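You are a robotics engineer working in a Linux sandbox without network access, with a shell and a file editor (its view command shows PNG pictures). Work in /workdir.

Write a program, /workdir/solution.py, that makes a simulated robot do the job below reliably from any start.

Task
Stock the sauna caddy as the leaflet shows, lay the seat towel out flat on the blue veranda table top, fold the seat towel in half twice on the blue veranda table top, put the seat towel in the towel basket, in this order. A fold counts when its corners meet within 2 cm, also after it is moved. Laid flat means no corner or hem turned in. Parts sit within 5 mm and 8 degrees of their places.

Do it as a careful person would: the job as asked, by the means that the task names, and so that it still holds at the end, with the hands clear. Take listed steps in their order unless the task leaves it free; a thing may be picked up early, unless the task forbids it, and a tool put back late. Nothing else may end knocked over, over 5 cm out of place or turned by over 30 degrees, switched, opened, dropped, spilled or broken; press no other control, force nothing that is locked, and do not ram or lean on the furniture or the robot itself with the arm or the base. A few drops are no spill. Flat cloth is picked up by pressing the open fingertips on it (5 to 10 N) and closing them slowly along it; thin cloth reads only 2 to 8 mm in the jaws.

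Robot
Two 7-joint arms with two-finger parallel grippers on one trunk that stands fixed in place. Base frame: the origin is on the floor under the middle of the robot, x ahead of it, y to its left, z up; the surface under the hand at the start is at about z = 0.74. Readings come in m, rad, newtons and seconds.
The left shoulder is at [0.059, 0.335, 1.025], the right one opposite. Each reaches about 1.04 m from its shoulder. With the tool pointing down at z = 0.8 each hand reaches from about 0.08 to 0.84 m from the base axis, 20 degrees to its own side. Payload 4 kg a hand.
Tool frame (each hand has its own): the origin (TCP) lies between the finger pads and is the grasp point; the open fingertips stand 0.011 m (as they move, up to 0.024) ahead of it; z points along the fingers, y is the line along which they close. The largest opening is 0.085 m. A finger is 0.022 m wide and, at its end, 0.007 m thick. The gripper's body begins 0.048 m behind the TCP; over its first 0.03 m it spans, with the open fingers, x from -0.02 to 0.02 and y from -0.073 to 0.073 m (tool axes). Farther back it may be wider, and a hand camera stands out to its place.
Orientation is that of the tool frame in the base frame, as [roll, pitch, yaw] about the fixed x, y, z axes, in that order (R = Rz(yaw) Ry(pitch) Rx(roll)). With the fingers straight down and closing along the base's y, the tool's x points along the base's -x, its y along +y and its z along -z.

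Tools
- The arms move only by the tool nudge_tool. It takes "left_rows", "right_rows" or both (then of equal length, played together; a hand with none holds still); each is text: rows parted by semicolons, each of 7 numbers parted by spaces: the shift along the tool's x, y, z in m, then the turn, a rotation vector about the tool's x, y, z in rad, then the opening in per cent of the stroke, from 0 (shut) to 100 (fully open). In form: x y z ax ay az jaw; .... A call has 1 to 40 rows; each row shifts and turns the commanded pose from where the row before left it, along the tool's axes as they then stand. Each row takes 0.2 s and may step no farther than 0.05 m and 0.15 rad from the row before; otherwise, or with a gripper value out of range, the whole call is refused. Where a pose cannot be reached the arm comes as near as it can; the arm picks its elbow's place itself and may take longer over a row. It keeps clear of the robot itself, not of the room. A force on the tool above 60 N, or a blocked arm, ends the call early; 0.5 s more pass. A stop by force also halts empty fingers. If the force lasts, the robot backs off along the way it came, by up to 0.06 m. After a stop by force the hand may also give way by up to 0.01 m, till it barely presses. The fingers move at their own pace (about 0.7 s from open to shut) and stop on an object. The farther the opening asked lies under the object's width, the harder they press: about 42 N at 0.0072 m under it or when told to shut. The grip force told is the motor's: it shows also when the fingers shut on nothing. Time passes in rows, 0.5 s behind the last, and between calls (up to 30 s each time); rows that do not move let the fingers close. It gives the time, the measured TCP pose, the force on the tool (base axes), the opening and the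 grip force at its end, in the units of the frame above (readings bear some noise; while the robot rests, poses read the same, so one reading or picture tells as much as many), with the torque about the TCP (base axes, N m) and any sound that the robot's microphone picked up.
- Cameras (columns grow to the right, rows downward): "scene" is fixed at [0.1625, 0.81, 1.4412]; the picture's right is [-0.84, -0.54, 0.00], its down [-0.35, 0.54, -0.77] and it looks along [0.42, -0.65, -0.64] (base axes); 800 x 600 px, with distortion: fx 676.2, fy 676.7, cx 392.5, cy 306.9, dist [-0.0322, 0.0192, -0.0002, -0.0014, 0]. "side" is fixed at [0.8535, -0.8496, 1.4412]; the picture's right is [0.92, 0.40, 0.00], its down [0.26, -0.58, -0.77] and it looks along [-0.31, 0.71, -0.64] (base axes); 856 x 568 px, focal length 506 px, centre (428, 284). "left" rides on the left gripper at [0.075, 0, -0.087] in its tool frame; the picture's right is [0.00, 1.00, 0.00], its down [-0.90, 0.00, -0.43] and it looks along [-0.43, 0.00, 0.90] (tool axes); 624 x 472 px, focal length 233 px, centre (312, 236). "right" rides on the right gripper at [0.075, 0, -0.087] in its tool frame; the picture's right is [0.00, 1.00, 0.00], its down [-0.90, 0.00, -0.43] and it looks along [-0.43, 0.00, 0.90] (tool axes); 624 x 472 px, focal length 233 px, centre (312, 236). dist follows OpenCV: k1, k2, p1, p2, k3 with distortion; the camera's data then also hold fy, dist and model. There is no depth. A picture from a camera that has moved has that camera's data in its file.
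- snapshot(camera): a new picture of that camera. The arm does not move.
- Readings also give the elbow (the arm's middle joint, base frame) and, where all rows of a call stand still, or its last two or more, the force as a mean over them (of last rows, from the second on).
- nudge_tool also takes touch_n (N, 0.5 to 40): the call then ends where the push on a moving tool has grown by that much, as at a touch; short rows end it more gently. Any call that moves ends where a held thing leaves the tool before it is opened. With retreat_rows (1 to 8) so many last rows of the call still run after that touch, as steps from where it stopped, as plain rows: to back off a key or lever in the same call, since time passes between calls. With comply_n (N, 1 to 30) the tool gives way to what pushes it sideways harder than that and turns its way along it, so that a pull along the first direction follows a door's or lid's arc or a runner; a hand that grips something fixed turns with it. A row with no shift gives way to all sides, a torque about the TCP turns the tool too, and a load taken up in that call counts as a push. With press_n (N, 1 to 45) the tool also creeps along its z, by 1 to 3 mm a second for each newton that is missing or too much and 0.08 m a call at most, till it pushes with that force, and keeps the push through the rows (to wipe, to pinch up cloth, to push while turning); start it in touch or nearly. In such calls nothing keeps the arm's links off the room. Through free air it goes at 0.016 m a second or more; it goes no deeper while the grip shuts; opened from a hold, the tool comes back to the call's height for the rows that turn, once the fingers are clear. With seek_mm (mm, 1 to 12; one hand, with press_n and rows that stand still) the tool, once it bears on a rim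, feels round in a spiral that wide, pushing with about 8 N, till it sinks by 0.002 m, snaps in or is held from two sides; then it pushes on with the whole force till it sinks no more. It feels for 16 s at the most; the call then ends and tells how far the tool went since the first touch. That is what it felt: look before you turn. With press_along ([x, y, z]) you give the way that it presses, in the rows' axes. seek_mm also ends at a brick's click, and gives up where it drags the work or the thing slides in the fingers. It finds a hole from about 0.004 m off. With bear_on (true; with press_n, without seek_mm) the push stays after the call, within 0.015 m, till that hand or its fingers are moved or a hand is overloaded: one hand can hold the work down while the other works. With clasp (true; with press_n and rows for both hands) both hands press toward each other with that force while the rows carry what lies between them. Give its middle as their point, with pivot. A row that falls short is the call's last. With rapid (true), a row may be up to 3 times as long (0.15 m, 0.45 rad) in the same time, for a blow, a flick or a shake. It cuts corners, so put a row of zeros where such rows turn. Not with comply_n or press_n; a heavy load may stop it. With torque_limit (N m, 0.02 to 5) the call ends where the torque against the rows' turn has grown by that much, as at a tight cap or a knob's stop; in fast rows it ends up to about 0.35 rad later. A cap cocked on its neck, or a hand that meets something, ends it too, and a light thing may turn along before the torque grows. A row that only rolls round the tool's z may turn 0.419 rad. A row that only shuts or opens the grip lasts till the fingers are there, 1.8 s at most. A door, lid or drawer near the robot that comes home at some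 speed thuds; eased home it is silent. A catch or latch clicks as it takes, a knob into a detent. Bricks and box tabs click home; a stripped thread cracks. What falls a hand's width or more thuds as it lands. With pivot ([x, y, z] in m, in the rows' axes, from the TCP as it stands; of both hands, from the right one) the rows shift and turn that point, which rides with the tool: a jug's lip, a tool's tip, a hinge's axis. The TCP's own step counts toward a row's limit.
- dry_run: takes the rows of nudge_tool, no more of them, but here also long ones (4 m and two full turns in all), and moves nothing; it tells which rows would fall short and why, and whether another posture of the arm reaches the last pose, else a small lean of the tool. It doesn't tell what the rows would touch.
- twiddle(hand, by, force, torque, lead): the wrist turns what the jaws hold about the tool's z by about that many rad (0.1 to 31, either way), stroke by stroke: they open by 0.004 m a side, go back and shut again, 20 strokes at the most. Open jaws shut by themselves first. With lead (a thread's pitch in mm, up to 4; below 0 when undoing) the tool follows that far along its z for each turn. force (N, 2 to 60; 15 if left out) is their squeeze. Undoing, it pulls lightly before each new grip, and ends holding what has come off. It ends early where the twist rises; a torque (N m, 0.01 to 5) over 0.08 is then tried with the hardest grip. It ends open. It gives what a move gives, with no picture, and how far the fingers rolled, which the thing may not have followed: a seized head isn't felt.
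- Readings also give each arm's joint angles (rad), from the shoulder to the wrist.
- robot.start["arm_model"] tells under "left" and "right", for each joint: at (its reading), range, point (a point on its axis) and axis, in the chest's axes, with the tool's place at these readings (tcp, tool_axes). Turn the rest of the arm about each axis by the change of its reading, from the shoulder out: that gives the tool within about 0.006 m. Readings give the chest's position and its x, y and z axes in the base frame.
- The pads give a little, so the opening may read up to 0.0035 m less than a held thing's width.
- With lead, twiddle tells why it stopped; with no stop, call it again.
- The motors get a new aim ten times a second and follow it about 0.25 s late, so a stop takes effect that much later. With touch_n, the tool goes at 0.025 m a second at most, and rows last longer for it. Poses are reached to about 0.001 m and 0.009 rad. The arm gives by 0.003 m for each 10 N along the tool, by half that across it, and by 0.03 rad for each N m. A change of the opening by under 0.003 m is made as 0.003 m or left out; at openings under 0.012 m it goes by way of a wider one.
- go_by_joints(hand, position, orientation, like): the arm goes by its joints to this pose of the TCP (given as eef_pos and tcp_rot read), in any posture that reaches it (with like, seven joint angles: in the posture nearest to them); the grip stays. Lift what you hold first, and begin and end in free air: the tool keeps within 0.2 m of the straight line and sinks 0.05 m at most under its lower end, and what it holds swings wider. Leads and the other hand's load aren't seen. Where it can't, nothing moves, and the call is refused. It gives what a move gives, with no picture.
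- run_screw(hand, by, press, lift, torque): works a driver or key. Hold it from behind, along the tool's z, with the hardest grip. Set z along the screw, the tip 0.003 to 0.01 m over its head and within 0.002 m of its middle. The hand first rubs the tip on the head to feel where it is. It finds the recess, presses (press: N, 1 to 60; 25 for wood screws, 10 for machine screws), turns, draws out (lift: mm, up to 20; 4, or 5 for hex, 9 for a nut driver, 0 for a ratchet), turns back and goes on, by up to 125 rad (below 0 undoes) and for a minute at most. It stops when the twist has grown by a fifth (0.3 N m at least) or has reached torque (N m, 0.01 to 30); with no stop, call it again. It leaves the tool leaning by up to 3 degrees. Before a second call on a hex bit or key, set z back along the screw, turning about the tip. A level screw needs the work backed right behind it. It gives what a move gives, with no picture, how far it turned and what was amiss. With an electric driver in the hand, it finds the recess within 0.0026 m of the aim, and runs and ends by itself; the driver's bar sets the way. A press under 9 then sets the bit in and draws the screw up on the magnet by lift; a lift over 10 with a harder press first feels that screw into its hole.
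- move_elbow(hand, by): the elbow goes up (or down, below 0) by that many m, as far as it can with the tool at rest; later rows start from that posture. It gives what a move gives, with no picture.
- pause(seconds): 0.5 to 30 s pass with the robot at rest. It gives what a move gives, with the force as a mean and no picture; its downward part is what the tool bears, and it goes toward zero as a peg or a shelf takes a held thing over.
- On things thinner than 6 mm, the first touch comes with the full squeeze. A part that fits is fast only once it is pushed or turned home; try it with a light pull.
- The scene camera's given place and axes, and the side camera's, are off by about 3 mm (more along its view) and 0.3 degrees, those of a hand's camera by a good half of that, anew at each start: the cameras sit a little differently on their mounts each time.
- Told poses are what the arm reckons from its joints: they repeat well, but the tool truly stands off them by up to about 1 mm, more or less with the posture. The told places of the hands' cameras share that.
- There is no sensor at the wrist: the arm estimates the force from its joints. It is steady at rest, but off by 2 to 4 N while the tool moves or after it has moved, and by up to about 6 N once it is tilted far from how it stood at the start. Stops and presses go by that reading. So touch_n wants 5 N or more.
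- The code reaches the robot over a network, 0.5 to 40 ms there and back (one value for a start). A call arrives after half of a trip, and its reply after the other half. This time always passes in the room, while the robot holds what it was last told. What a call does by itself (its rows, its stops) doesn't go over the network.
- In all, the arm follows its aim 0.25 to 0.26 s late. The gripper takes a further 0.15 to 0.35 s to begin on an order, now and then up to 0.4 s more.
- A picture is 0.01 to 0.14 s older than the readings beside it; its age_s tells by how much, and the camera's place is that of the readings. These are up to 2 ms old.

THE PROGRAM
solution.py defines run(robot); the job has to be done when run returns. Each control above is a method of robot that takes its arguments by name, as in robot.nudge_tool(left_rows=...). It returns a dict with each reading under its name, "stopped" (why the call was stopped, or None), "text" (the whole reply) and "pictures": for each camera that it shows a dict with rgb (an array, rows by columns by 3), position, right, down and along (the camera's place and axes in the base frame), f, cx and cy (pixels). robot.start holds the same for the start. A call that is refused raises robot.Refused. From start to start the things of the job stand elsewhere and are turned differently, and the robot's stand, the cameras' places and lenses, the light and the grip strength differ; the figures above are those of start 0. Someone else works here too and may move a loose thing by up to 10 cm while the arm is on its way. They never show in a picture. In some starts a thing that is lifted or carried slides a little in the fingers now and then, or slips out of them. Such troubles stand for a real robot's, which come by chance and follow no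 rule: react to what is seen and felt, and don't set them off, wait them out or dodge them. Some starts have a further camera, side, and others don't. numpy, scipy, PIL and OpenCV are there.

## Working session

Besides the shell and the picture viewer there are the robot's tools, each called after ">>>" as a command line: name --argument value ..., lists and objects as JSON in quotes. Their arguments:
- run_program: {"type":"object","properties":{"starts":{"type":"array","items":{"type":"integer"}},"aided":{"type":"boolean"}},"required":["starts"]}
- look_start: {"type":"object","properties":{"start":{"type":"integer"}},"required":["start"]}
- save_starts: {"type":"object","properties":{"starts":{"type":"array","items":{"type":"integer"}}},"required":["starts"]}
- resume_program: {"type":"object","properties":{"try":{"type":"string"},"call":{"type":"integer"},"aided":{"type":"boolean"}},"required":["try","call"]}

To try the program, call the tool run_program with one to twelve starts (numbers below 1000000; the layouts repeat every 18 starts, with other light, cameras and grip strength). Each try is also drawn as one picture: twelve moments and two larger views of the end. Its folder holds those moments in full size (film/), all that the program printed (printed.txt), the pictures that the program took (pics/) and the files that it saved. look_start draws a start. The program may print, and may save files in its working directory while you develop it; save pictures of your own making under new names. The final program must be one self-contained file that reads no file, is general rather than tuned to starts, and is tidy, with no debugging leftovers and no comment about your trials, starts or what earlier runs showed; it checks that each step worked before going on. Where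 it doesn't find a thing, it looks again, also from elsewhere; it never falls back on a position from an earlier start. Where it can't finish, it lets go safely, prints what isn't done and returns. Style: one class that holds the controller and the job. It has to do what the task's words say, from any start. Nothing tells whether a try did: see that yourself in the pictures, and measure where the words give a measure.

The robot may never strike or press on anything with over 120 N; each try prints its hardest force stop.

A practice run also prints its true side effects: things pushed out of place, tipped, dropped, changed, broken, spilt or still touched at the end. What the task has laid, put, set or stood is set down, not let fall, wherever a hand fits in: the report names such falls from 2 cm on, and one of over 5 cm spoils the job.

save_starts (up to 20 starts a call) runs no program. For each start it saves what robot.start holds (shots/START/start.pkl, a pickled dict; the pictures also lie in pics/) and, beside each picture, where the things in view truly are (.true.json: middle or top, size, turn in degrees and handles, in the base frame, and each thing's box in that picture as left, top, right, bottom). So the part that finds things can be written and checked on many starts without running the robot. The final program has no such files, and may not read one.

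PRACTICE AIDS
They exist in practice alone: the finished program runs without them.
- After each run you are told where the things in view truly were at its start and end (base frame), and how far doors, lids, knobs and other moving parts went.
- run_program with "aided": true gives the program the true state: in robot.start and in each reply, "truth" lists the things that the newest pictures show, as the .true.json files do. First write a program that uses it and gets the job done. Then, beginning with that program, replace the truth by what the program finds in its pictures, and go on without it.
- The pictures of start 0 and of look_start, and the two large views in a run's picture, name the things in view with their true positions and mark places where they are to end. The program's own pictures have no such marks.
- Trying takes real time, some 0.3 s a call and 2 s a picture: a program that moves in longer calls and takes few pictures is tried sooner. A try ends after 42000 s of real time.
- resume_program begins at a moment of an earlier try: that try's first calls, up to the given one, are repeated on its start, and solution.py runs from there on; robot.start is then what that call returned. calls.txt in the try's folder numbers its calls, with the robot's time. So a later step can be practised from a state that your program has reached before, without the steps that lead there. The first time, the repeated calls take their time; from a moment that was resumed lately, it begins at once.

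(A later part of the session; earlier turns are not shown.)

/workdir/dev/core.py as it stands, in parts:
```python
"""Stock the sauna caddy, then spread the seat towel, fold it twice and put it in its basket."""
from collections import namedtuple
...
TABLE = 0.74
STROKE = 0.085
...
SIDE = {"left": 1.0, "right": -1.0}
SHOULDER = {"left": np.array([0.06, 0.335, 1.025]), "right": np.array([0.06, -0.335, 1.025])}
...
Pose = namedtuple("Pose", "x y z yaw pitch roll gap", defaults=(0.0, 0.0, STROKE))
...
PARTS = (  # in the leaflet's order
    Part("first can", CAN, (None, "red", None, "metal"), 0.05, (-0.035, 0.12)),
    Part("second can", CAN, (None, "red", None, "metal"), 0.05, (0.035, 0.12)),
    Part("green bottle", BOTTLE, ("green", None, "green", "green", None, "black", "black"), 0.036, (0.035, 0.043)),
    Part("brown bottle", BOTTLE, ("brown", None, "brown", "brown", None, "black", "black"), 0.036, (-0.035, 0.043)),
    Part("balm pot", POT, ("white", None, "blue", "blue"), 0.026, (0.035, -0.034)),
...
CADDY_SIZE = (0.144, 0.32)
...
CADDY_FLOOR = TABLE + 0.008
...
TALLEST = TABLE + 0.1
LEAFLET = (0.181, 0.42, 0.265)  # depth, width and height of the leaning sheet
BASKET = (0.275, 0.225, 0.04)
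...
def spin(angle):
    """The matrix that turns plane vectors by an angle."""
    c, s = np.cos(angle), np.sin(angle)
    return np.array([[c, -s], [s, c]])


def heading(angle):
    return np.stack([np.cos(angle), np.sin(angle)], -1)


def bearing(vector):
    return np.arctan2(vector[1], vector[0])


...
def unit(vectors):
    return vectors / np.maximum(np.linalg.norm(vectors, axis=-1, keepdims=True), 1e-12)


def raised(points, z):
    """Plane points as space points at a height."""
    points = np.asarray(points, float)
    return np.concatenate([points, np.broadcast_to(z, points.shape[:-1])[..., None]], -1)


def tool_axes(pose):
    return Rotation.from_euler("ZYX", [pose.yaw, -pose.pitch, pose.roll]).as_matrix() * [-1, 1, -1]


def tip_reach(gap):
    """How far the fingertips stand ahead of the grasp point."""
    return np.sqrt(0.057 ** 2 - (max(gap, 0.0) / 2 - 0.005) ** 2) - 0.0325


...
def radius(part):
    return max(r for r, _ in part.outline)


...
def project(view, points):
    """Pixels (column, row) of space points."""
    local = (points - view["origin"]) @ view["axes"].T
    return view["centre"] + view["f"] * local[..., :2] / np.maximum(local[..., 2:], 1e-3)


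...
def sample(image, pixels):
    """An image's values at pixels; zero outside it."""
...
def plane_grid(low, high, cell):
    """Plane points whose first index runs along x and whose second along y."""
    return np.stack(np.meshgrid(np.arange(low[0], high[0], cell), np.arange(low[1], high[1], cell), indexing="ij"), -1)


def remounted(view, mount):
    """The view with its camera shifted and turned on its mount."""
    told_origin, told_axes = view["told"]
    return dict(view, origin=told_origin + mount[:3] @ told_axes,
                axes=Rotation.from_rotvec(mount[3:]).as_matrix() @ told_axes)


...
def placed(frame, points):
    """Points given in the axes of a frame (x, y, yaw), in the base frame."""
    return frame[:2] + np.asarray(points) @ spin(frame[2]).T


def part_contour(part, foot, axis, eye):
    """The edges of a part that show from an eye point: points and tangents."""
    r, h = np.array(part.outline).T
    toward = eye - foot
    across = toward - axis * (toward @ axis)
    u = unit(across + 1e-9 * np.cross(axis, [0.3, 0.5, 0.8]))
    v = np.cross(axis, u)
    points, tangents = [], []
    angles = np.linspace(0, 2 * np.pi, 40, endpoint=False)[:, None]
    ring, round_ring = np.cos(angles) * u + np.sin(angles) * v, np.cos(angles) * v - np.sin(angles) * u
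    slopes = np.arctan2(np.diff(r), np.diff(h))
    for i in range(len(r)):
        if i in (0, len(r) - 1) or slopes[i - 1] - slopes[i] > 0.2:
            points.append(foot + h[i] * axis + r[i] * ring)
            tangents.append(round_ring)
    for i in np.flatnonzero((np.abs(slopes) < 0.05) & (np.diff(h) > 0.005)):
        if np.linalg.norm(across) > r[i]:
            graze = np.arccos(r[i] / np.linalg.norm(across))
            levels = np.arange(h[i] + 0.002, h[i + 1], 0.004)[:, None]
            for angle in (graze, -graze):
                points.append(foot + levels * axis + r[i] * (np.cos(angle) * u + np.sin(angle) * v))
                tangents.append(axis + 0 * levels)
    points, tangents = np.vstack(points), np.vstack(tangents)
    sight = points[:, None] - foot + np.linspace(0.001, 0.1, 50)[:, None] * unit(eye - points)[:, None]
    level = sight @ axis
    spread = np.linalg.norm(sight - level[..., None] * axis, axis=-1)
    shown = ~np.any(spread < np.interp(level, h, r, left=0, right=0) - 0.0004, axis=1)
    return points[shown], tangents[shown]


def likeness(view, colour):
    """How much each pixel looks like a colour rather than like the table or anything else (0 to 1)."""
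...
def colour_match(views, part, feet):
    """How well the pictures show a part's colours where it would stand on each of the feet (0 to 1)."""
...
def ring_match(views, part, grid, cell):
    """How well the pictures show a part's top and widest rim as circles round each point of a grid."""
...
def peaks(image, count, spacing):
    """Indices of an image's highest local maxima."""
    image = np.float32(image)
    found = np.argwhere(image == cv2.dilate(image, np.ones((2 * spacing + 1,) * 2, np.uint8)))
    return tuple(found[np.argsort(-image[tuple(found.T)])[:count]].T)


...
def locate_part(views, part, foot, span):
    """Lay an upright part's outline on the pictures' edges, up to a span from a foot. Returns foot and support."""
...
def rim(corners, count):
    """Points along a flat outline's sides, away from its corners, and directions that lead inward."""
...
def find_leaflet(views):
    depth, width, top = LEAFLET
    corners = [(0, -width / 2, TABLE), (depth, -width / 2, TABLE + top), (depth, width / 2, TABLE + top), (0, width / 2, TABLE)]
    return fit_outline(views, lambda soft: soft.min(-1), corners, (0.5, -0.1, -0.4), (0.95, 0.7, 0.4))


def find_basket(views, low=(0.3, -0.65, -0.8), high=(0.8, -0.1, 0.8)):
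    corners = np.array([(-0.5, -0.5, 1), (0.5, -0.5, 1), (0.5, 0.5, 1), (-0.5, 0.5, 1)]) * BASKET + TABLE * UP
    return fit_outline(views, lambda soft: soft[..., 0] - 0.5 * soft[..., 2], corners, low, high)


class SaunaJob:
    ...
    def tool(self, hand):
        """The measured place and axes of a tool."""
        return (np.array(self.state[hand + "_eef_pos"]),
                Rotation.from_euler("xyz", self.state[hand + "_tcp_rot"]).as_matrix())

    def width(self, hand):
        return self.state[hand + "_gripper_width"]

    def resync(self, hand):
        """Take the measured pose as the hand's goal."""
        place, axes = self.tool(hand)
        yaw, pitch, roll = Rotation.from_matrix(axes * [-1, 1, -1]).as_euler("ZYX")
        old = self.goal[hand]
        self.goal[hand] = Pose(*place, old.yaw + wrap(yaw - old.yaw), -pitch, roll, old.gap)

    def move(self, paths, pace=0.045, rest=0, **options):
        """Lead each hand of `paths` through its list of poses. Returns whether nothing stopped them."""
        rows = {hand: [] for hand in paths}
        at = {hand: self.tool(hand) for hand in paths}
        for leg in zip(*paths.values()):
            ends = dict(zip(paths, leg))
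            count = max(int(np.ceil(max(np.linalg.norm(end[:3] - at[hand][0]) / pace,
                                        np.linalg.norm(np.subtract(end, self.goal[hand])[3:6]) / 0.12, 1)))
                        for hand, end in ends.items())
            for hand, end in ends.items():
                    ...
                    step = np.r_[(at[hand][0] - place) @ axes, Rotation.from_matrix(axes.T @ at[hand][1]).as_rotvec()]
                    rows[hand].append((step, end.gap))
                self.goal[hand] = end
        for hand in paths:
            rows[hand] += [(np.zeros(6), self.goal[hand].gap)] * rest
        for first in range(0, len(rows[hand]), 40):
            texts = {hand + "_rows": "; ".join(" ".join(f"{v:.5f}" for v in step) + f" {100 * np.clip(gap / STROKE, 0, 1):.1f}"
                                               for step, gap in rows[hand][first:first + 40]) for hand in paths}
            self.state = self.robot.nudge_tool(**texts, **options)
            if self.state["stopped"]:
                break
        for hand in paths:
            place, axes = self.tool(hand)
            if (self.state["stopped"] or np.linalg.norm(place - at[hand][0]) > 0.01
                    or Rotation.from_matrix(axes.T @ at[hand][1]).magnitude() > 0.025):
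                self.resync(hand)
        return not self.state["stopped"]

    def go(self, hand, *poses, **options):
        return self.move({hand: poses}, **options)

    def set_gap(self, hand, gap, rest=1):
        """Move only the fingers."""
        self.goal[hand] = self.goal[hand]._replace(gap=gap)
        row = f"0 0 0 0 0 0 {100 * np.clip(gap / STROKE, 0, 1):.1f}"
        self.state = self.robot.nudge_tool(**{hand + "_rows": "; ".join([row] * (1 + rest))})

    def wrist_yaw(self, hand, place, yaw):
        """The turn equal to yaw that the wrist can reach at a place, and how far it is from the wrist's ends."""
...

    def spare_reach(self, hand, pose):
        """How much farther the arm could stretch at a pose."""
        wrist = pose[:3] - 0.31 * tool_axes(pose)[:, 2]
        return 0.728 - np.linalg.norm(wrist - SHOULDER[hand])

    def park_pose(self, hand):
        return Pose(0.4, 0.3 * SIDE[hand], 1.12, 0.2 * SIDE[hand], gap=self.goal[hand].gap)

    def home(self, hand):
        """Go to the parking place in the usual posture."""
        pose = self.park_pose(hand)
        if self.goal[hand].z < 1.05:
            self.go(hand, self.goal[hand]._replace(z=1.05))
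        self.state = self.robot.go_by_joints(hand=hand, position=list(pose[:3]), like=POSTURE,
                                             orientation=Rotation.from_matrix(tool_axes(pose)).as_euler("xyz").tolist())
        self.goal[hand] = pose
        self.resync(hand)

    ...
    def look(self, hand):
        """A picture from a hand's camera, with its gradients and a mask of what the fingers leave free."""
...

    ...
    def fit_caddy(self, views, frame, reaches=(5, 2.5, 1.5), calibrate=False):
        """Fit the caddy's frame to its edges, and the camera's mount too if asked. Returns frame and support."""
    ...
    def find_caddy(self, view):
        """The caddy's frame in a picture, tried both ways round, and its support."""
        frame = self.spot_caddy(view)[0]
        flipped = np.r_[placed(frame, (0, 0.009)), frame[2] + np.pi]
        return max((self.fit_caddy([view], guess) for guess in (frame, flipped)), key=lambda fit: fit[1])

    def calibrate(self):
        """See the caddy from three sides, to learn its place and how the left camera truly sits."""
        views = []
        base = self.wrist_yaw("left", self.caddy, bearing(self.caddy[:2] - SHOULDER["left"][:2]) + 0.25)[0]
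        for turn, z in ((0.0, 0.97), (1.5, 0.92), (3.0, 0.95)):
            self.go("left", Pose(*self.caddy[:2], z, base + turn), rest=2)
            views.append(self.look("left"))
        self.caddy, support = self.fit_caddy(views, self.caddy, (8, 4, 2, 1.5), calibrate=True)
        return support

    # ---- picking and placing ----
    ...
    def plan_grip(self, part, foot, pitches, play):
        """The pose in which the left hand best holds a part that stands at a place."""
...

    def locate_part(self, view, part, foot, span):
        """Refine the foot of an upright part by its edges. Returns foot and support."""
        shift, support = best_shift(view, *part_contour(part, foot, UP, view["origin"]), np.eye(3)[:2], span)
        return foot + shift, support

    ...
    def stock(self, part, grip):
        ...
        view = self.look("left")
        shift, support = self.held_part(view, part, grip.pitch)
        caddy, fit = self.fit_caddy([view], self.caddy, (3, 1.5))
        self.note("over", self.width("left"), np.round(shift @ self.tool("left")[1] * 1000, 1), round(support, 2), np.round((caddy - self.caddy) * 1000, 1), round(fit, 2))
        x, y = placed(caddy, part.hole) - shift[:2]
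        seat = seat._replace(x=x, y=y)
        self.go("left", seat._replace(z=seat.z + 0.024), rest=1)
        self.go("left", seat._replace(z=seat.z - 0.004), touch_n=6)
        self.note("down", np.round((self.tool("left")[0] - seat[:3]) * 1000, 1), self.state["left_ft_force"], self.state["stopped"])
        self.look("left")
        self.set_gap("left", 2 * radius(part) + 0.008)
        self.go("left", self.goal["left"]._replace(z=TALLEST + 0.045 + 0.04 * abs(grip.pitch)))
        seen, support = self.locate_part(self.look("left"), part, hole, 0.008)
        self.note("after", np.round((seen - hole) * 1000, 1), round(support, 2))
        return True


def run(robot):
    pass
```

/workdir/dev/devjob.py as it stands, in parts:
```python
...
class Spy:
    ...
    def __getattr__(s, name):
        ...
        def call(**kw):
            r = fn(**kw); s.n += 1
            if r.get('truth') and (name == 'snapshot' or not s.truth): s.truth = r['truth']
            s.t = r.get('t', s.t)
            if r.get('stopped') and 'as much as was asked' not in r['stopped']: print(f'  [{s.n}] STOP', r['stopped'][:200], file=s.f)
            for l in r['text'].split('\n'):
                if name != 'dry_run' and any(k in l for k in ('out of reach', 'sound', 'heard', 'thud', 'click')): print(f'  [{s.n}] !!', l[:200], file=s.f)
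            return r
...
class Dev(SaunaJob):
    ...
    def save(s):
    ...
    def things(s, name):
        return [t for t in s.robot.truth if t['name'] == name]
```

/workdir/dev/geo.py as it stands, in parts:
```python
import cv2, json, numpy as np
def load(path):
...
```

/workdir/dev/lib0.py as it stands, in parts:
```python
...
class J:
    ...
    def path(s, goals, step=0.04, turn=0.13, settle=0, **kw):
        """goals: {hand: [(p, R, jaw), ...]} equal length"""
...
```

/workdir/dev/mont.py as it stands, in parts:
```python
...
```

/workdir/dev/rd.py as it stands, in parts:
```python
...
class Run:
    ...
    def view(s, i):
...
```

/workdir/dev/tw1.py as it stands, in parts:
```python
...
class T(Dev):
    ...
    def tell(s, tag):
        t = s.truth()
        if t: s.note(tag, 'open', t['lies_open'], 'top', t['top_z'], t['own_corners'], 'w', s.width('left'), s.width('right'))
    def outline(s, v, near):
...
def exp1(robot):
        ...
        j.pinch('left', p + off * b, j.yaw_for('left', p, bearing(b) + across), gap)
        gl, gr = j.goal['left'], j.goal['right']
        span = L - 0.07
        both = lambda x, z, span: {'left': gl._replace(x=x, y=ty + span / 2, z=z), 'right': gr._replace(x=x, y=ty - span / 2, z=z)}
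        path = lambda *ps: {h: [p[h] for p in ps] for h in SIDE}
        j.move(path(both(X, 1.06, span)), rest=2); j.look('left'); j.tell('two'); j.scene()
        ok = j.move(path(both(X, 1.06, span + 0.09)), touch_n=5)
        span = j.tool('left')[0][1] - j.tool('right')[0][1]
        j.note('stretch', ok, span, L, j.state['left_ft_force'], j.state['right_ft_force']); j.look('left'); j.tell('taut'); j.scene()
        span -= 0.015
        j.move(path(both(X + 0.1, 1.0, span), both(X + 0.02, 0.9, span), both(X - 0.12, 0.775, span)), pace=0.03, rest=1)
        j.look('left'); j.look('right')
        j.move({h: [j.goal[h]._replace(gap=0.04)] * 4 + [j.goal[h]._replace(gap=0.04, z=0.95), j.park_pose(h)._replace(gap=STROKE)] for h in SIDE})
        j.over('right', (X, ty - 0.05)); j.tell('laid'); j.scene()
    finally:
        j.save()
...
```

```bash
cd /workdir/dev; python3 - <<'E'
s = open('core.py').read()
a = s.index('    def spare_reach('); b = s.index('    def park_pose(')
s = s[:a] + '''    def spare_reach(self, hand, pose):
        """How far a pose lies inside what the arm's length and the wrist's bend allow."""
        along = tool_axes(pose)[:, 2]
        wrist = pose[:3] - 0.31 * along - SHOULDER[hand]
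        span = np.linalg.norm(wrist)
        slant = np.arccos(np.clip((span ** 2 + 0.314 ** 2 - 0.421 ** 2) / (2 * span * 0.314), -1, 1))
        return min(0.728 - span, 0.2 * (1.95 + slant - np.arccos(wrist @ along / span)))

''' + s[b:]
s = s.replace('''            self.state = self.robot.nudge_tool(**texts, **options)
            if self.state["stopped"]:
                break
        for hand in paths:
            place, axes = self.tool(hand)
            if (self.state["stopped"] or np.linalg.norm(place - at[hand][0]) > 0.01
                    or Rotation.from_matrix(axes.T @ at[hand][1]).magnitude() > 0.025):
                self.resync(hand)
        return not self.state["stopped"]
''', '''            self.state = self.robot.nudge_tool(**texts, **options)
            if self.state["stopped"] or "out of reach" in self.state["text"]:
                break
        arrived = not self.state["stopped"]
        for hand in paths:
            place, axes = self.tool(hand)
            miss = np.linalg.norm(place - at[hand][0])
            if self.state["stopped"] or miss > 0.01 or Rotation.from_matrix(axes.T @ at[hand][1]).magnitude() > 0.025:
                self.resync(hand)
            arrived = arrived and miss < 0.015
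        return arrived
''')
s = s.replace("Returns whether nothing stopped them.", "Returns whether they arrived.")
a = s.index('    def locate_part(self'); b = s.index('def run(robot)')
s = s[:a] + '''    def survey(self, turn):
        """Four pictures of the table's left half; each turn takes them from other places."""
        views = []
        dx, dy = 0.05 * min(turn, 1) * heading(2.4 * turn)
        self.rise("left", 1.0)
        for x, y, pitch in ((0.38, 0.42, 0.2), (0.38, 0.1, 0.2), (0.57, 0.1, 0.0), (0.58, 0.42, 0.0)):
            place = np.array([x + dx, y + dy])
            self.go("left", Pose(*place, 1.07, max(bearing(place - SHOULDER["left"][:2]) + 0.25, 0.0), pitch), rest=1)
            views.append(self.look("left"))
        return views

    def find_parts(self, views):
        """Note where the parts stand that are not yet in the caddy."""
        grid = plane_grid((0.18, -0.25), (0.9, 0.76), 0.002)
        taken = (np.abs(within(self.caddy, grid)) < np.add(CADDY_SIZE, 0.03) / 2).all(-1)
        if self.leaflet is not None:
            local = within(self.leaflet, grid)
            taken |= (local[..., 0] > -0.01) & (np.abs(local[..., 1]) < LEAFLET[1] / 2)
        guesses = []
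        for part in PARTS:
            if part not in self.stocked:
                rings = ring_match(views, part, grid, 0.002) * ~taken
                best = peaks(rings, 60, 5)
                feet = raised(grid[best], TABLE)
                for foot in feet[np.argsort(-rings[best] * (0.15 + colour_match(views, part, feet)))[:5]]:
                    foot, support = locate_part(views, part, foot, 0.005)
                    guesses.append((support ** 2 * colour_match(views, part, foot[None])[0], support, part, foot[:2]))
        self.loose = {}
        for merit, support, part, place in sorted(guesses, key=lambda guess: -guess[0]):
            apart = all(np.linalg.norm(place - other) > 0.03 for other in self.loose.values())
            if part not in self.loose and apart and support > 0.3 and merit > 0.05:
                self.loose[part] = place
                self.note("found", part.name, place, round(support, 2), round(merit, 3))

    def take_stock(self, turn):
        """Find the caddy, the leaflet and the loose parts. Returns whether the caddy was found."""
        views = self.survey(turn)
        leaflet, contrast = find_leaflet(views)
        if contrast > 0.3:
            self.leaflet = leaflet
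        caddy, support = max((self.find_caddy(view) for view in (views[0], views[3])), key=lambda fit: fit[1])
        self.note("leaflet", leaflet, round(contrast, 2), "caddy", caddy, round(support, 2))
        if support < 0.45:
            return False
        self.caddy = caddy
        if not self.mount["left"].any():
            self.calibrate()
            views = [remounted(view, self.mount["left"]) for view in views]
        self.find_parts(views)
        return True

    def holds(self, part):
        return abs(self.width("left") - 2 * radius(part) + 0.001) < 0.0035

    def pick(self, part):
        """Grip a standing part. Returns the hand's pose, or None if the part is not where it was."""
        foot = raised(self.loose[part], TABLE)
        grip = self.plan_grip(part, foot, (0.0, 0.2, -0.2, 0.35, -0.35), 0.008)
        if grip is None:
            return None
        hover = grip._replace(z=TALLEST + 0.045 + 0.04 * abs(grip.pitch))
        now = self.goal["left"]
        self.go("left", now._replace(z=max(now.z, hover.z)), hover, rest=1)
        seen, support = locate_part([self.look("left")], part, foot, 0.012)
        self.note("hover", part.name, np.round(grip, 3), np.round((seen - foot) * 1000, 1), round(support, 2))
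        if support < 0.3:
            return None
        grip = grip._replace(x=seen[0], y=seen[1])
        self.go("left", grip._replace(z=hover.z - 0.015))
        if self.go("left", grip, touch_n=8):
            self.set_gap("left", 2 * radius(part) - 0.006)
            self.note("shut", self.width("left"), self.state["left_finger_force"])
            if self.holds(part):
                return self.goal["left"]
            self.set_gap("left", grip.gap)
        self.go("left", self.goal["left"]._replace(z=hover.z))
        return None

    def check_caddy(self):
        """Look whether the caddy still stands where it stood, and follow it if it has moved a little."""
        frame, support = self.fit_caddy([self.look("left")], self.caddy, (4, 2, 1.5))
        self.note("caddy", np.round((frame - self.caddy) * 1000, 1), round(support, 2))
        if support > 0.4:
            self.caddy = frame
        return support > 0.4

    def seat(self, part, pose):
        """Lower the held part into its hole, feeling round it if the part meets the rim."""
        hole = placed(self.caddy, part.hole)
        for offset in ((0, 0), (0.002, 0), (-0.002, 0), (0, 0.002), (0, -0.002), (0.004, 0), (-0.004, 0)):
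            x, y = placed(np.r_[hole, pose.yaw], offset)
            aim = pose._replace(x=x, y=y)
            self.go("left", self.goal["left"]._replace(z=pose.z + 0.024), aim._replace(z=pose.z + 0.024), rest=1)
            self.go("left", aim._replace(z=pose.z - 0.004), touch_n=6)
            self.note("down", offset, np.round((self.tool("left")[0] - aim[:3]) * 1000, 1))
            if self.tool("left")[0][2] < pose.z + 0.011:
                return True
        return False

    def let_go(self, part):
        self.set_gap("left", 2 * radius(part) + 0.008)
        self.rise("left", TALLEST + 0.045 + 0.04 * abs(self.goal["left"].pitch))

    def stock(self, part):
        """Move a part from the table to its hole. Returns whether it sits there."""
        grip = self.pick(part)
        if grip is None:
            return False
        hole = raised(placed(self.caddy, part.hole), CADDY_FLOOR)
        pose = self.plan_grip(part, hole, (grip.pitch,), 0.004)
        lifted = grip._replace(z=grip.z + TALLEST + 0.012 - TABLE)
        if pose is not None and self.go("left", lifted) and self.holds(part):
            pose = pose._replace(gap=grip.gap)
            if self.go("left", pose._replace(z=lifted.z), rest=1) and self.holds(part) and self.check_caddy():
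                x, y = placed(self.caddy, part.hole)
                self.go("left", pose._replace(x=x, y=y, z=pose.z + 0.035), rest=1)
                if self.holds(part) and self.check_caddy() and self.seat(part, pose):
                    self.let_go(part)
                    hole[:2] = placed(self.caddy, part.hole)
                    seen, support = locate_part([self.look("left")], part, hole, 0.006)
                    self.note("after", np.round((seen - hole) * 1000, 1), round(support, 2))
                    return support > 0.25
        if self.holds(part):
            self.go("left", self.goal["left"]._replace(z=lifted.z), lifted, grip._replace(z=grip.z + 0.02))
            self.go("left", grip._replace(z=grip.z - 0.004), touch_n=6)
        self.let_go(part)
        return False

    def stock_caddy(self):
        """Put the parts in their holes in the leaflet's order, looking anew after each setback."""
        for turn in range(10):
            if self.take_stock(turn):
                for part in PARTS[len(self.stocked):]:
                    if part not in self.loose or not self.stock(part):
                        self.note("SETBACK", part.name)
                        break
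                    del self.loose[part]
                    self.stocked.append(part)
                else:
                    return True
        return False


''' + s[b:]
s = s.replace('''def part_contour(''', '''def within(frame, points):
    """Points of the base frame in the axes of a frame."""
    return (np.asarray(points) - frame[:2]) @ spin(frame[2])


def part_contour(''')
s = s.replace('''    def set_gap(self''', '''    def rise(self, hand, z):
        if self.goal[hand].z < z:
            self.go(hand, self.goal[hand]._replace(z=z))

    def set_gap(self''')
s = s.replace('''        if self.goal[hand].z < 1.05:
            self.go(hand, self.goal[hand]._replace(z=1.05))
''', '''        self.rise(hand, 1.05)
''')
s = s.replace('''        self.caddy, support = self.fit_caddy(views, self.caddy, (8, 4, 2, 1.5), calibrate=True)
        return support
''', '''        frame, support = self.fit_caddy(views, self.caddy, (8, 4, 2, 1.5), calibrate=True)
        self.note("calibrated", frame, support)
        if support > 0.6:
            self.caddy = frame
''')
open('core.py', 'w').write(s)

s = open('devjob.py').read()
s = s.replace('''            if r.get('truth') and (name == 'snapshot' or not s.truth): s.truth = r['truth']
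''', '''            if r.get('truth') and (name == 'snapshot' or not s.truth): s.truth = r['truth']
''')
s = s.replace("if t['name'] == name]", "if t['name'] == name] if s.robot.truth else []")
open('devjob.py', 'w').write(s)
E
cat > tw2.py <<'E'
from devjob import *
OTHER = {'left': 'right', 'right': 'left'}
CELL = 0.0015
def tip(c, d, reach=0.035):
    i = np.argmax(c @ d); n = len(c)
    legs = []
    for sgn in (1, -1):
        k = 1
        while np.linalg.norm(c[(i + sgn * k) % n] - c[i]) < reach: k += 1
        legs.append(unit(c[(i + sgn * k) % n] - c[i]))
    return c[i], unit(legs[0] + legs[1]), round(np.degrees(np.arccos(legs[0] @ legs[1])))
class T(Dev):
    def truth(s):
        return (s.things('seat towel') or [None])[0]
    def tell(s, tag):
        t = s.truth()
        if t: s.note('T', tag, 'open', t['lies_open'], 'top', t['top_z'], t['own_corners'], 'w', s.width('left'), s.width('right'))
    def find_area(s):
        s.go('right', Pose(0.45, -0.25, 1.12, -0.2, 0.05), rest=1)
        v = s.look('right')
        s.basket, m = find_basket([v])
        g = plane_grid((0.1, -0.3), (0.7, 0.2), 0.003)
        blue = sample(likeness(v, 'table'), project(v, raised(g, TABLE))) > 0.5
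        blue = cv2.morphologyEx(blue.astype(np.uint8), cv2.MORPH_OPEN, np.ones((7, 7), np.uint8))
        s.front = np.median(g[blue.argmax(0), 0, 0][blue.any(0)])
        box = np.array([(-.5, -.5), (.5, -.5), (.5, .5), (-.5, .5)])
        s.y0 = placed(s.basket, box * BASKET[:2])[:, 1].max(); s.y1 = placed(s.caddy, box * CADDY_SIZE)[:, 1].min()
        s.back = placed(s.leaflet, [(0, -0.21), (0, 0.0)])[:, 0].min()
        s.X = min((s.front + s.back) / 2, max(s.front + 0.2, 0.48)); s.Y = np.clip(0, s.y0 + 0.29, s.y1 - 0.3) if s.y1 - s.y0 > 0.59 else (s.y0 + s.y1 - 0.01) / 2
        s.note('area', np.round([s.front, s.back, s.y0, s.y1, s.X, s.Y], 3), s.basket, round(m, 2))
        return v
    def outline(s, v, near):
        g = plane_grid((s.front + 0.004, s.y0 - 0.05), (s.back + 0.1, s.y1 + 0.05), CELL)
        px = project(v, raised(g, TABLE + 0.003))
        rgb = sample(v['soft'] ** 2, px); free = sample(v['free'], px) > 0.5
        r, gg, b = np.moveaxis(rgb + 0.01, -1, 0)
        m = free & (r > 0.88 * b) & (r > 0.15) & ((b > 0.62 * r) | (gg < 0.55 * r))
        m &= ~(np.abs(within(s.basket, g)) < np.add(BASKET[:2], 0.01) / 2).all(-1) & ~(np.abs(within(s.caddy, g)) < np.add(CADDY_SIZE, 0.02) / 2).all(-1)
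        l = within(s.leaflet, g); m &= ~((l[..., 0] > -0.01) & (l[..., 1] > -0.25))
        m = cv2.morphologyEx(m.astype(np.uint8), cv2.MORPH_CLOSE, np.ones((3, 3), np.uint8))
        m = cv2.morphologyEx(m, cv2.MORPH_OPEN, np.ones((3, 3), np.uint8))
        cs = cv2.findContours(m, cv2.RETR_EXTERNAL, cv2.CHAIN_APPROX_NONE)[0]
        return g[0, 0] + max(cs, key=cv2.contourArea)[:, 0, ::-1] * CELL
    def yaw_for(s, hand, p, ang, prefer=None):
        c = [s.wrist_yaw(hand, p, ang - np.pi / 2 + k * np.pi) for k in (0, 1)]
        prefer = s.goal[hand].yaw if prefer is None else prefer
        return min(c, key=lambda t: abs(t[0] - prefer) + (10 if t[1] < 0.35 else 0))[0]
    def lean(s, hand, pose, least=0.0):
        """The pose with the least lean toward its own shoulder that the arm reaches."""
        away = bearing(np.subtract(pose[:2], SHOULDER[hand][:2])) - pose.yaw
        for a in np.arange(least, 1.1, 0.04):
            d = np.r_[np.sin(a) * heading(away), np.cos(a)]
            p = pose._replace(pitch=np.arctan2(d[0], d[2]), roll=np.arcsin(d[1]))
            if s.spare_reach(hand, p) > 0.012: break
        return p
    def carry(s, paths, **kw):
        """paths: hand -> list of (x, y, z[, yaw])"""
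        out = {}
        for h, pts in paths.items():
            g = s.goal[h]; out[h] = []
            for q in pts:
                g = s.lean(h, g._replace(x=q[0], y=q[1], z=q[2], yaw=q[3] if len(q) > 3 else g.yaw)); out[h].append(g)
        return s.move(out, **kw)
    def pinch(s, hand, p, yaw, gap=0.04, depth=0.002, high=0.795):
        pose = s.lean(hand, Pose(p[0], p[1], TABLE + 0.02, yaw, 0, 0, gap))
        s.go(hand, s.goal[hand]._replace(z=max(s.goal[hand].z, 0.87)), pose._replace(z=0.87), pose._replace(z=high))
        s.go(hand, pose._replace(z=TABLE + tip_reach(gap) - 0.006), touch_n=6)
        z = s.tool(hand)[0][2]
        s.note('touch', hand, np.round(pose, 3), 'tip z', round(z - tip_reach(gap), 4))
        n = s.steps
        s.go(hand, pose._replace(z=z - depth), *[pose._replace(gap=gap * (1 - k / n), z=z - depth + 0.0003 * (k % 2)) for k in range(1, n + 1)], rest=3)
        s.note('shut', s.width(hand), s.state[hand + '_ft_force'])
        s.look(hand)
    def pinch_tip(s, hand, p, b, prefer=None):
        gap, off, across = s.var
        s.pinch(hand, p + off * b, s.yaw_for(hand, p, bearing(b) + across, prefer), gap)
    def over(s, hand, p, z=1.1):
        s.rise(hand, 0.9)
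        q = np.array([p[0] + 0.07, p[1]])
        s.go(hand, s.lean(hand, Pose(*q, z, SIDE[hand] * max(0, SIDE[hand] * bearing(q - SHOULDER[hand][:2]) + 0.25))), rest=1)
        return s.look(hand)
    def scene(s):
        s.robot.snapshot(camera='scene')
    def release(s, *hands):
        s.move({h: [s.goal[h]._replace(gap=0.035)] for h in hands}, rest=1)
        s.move({h: [s.goal[h]._replace(z=s.goal[h].z + 0.04), s.goal[h]._replace(z=0.92, gap=STROKE)] for h in hands})
    def park(s, hand):
        s.go(hand, s.park_pose(hand)._replace(gap=STROKE, y=0.36 * SIDE[hand]))
    def unfold(j):
        X, Y = j.X, j.Y
        c = j.outline(j.over('right', (X - 0.05, Y - 0.08)), None); j.tell('heap')
        p, b, a = tip(c, np.array([0, 1.0]))
        j.park('right')
        j.pinch('left', p + 0.025 * b, j.yaw_for('left', p, bearing(b)), high=0.84)
        j.carry({'left': [(p[0], p[1] - 0.03, 0.95), (X, Y - 0.1, 1.27)]}, rest=2); j.look('right'); j.tell('hang1')
        j.carry({'left': [(X, Y - 0.1, 1.22), (X, Y + 0.2, 0.92), (X, Y + 0.22, 0.86), (X, Y + 0.2, 0.8)]}, pace=0.035)
        j.release('left'); j.park('left')
        c = j.outline(j.over('right', (X, Y - 0.1), 1.02), None); j.tell('kite1')
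        p, b, a = tip(c, np.array([0, -1.0])); j.note('tip', p, b, a)
        j.pinch_tip('right', p, b)
        j.carry({'right': [(p[0], p[1] + 0.02, 0.95), (X, Y + 0.1, 1.29)]}, rest=2); j.look('left'); j.tell('hang2')
        j.carry({'right': [(X, Y + 0.1, 1.25), (X, Y - 0.2, 0.95), (X, Y - 0.23, 0.92)]}, pace=0.035)
        c = j.outline(j.over('left', (X, Y + 0.15), 1.02), None); j.tell('kite2')
        p, b, a = tip(c, np.array([0, 1.0])); j.note('tip', p, b, a)
        j.pinch_tip('left', p, b)
        both = lambda span, *ps: {h: [(x, Y + SIDE[h] * span / 2, z) for x, z in ps] for h in SIDE}
        j.carry(both(0.38, (X + 0.08, 1.05)))
        ok = j.carry(both(0.5, (X + 0.08, 1.05)), touch_n=5)
        span = j.tool('left')[0][1] - j.tool('right')[0][1]
        j.note('stretch', ok, span, j.state['left_ft_force'], j.state['right_ft_force']); j.look('left'); j.tell('taut'); j.scene()
        j.carry(both(span - 0.015, (X + 0.08, 1.02), (X - 0.1, 0.83), (X - 0.14, 0.78)), pace=0.03)
        j.release('right')
        c = j.outline(j.over('right', (X, Y - 0.1), 1.05), None); j.tell('tri')
        p, b, a = tip(c, unit(np.array([1, -0.35]))); j.note('tip', p, b, a)
        j.pinch_tip('right', p, b)
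        j.carry({'left': [(X - 0.1, Y + 0.17, 0.95), (X + 0.1, Y + 0.16, 1.12)], 'right': [(p[0] - 0.03, p[1], 0.95), (X + 0.1, Y - 0.16, 1.12)]})
        j.lay()
    def lay(j):
        X, Y = j.X, j.Y
        both = lambda span, *ps: {h: [(x, Y + SIDE[h] * span / 2, z) for x, z in ps] for h in SIDE}
        ok = j.carry(both(0.42, (X + 0.1, 1.12)), touch_n=5)
        span = j.tool('left')[0][1] - j.tool('right')[0][1]
        j.note('stretch', ok, span, j.state['left_ft_force'], j.state['right_ft_force']); j.look('left'); j.tell('taut2'); j.scene()
        j.carry(both(span - 0.012, (X + 0.16, 1.08), (X - 0.09, 0.82), (X - 0.135, 0.772)), pace=0.03)
        j.release('left', 'right'); j.park('left')
        j.over('right', (X, Y - 0.03)); j.tell('laid')
def run(robot):
    j = T(robot)
    try:
        j.home('right'); j.home('left')
        ok = j.stock_caddy(); j.note('STOCKED', ok)
        j.rise('left', 1.0); j.park('left')
        j.find_area()
        k = int(__import__('os').getcwd().split('start')[-1]) if 'start' in __import__('os').getcwd() else int(j.front * 1e4)
        j.var = [(0.04, 0.02, 0), (0.04, 0.03, 1.57), (0.03, 0.012, 0), (0.035, 0.03, 0)][k % 4]; j.steps = (5, 8, 2)[k % 3]
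        j.note('VAR', k, j.var, j.steps)
        j.unfold()
    except Exception:
        j.note(traceback.format_exc())
    finally:
        j.save()
E
cat > ../solution.py <<'E'
import sys; sys.path.insert(0, '/workdir/dev')
from tw2 import run
E
python3 - <<'E'
from rd import *
import tw2
class J(SaunaJob):
    def note(s,*a): print(*a)
r=Run('006_start6',J); j=r.j
views=[r.view(i) for i in (1,2,3)]
j.caddy=j.find_caddy(views[0])[0]; j.leaflet=find_leaflet(views)[0]; j.find_parts(views)
for p in (Pose(.48,0,1.2,0.),Pose(.48,.065,1.2,0.),Pose(.5,.335,1.23,0.),Pose(.4,.3,1.12,0.),Pose(.58,.42,1.07,0.),Pose(.62,.05,1.07,0.)): print(p[:3], j.spare_reach('left',p))
print(tw2.T.lean(j,'left',Pose(.55,-.12,1.27,0.3)), tool_axes(tw2.T.lean(j,'left',Pose(.55,-.12,1.27,0.3)))[:,2], tool_axes(tw2.T.lean(j,'right',Pose(.55,.12,1.27,-2.3)))[:,2])
E
```

```text
found brown bottle [0.3653 0.1728] 0.56 0.233
found grey bottle [0.3948 0.2648] 0.53 0.215
found brush [0.6168 0.0413] 0.49 0.189
found green bottle [0.6683 0.1238] 0.46 0.154
found first can [0.4745 0.2355] 0.46 0.147
found second can [0.4458 0.1483] 0.45 0.132
found soap [0.2653 0.1535] 0.65 0.128
(0.48, 0, 1.2) -0.030444139553515815
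(0.48, 0.065, 1.2) -0.002242562905369461
(0.5, 0.335, 1.23) -0.003872471974468894
(0.4, 0.3, 1.12) 0.08543504674777652
(0.58, 0.42, 1.07) 0.08102466709012611
(0.62, 0.05, 1.07) 0.006300616599958397
Pose(x=0.55, y=-0.12, z=1.27, yaw=0.3, pitch=np.float64(0.30318875412545476), roll=np.float64(-0.47837134227682604), gap=0.085) [ 0.3892 -0.3614 -0.8473] [ 0.3892  0.3614 -0.8473]
```

```bash
cd /workdir/dev; python3 - <<'E'
s = open('core.py').read()
s = s.replace('''        return max((self.fit_caddy([view], guess) for guess in (frame, flipped)), key=lambda fit: fit[1])''','''        guesses = [frame, flipped] + ([] if self.caddy is None else [self.caddy])
        return max((self.fit_caddy([view], guess) for guess in guesses), key=lambda fit: fit[1])''')
open('core.py', 'w').write(s)
E
```

```text
(no output)
```

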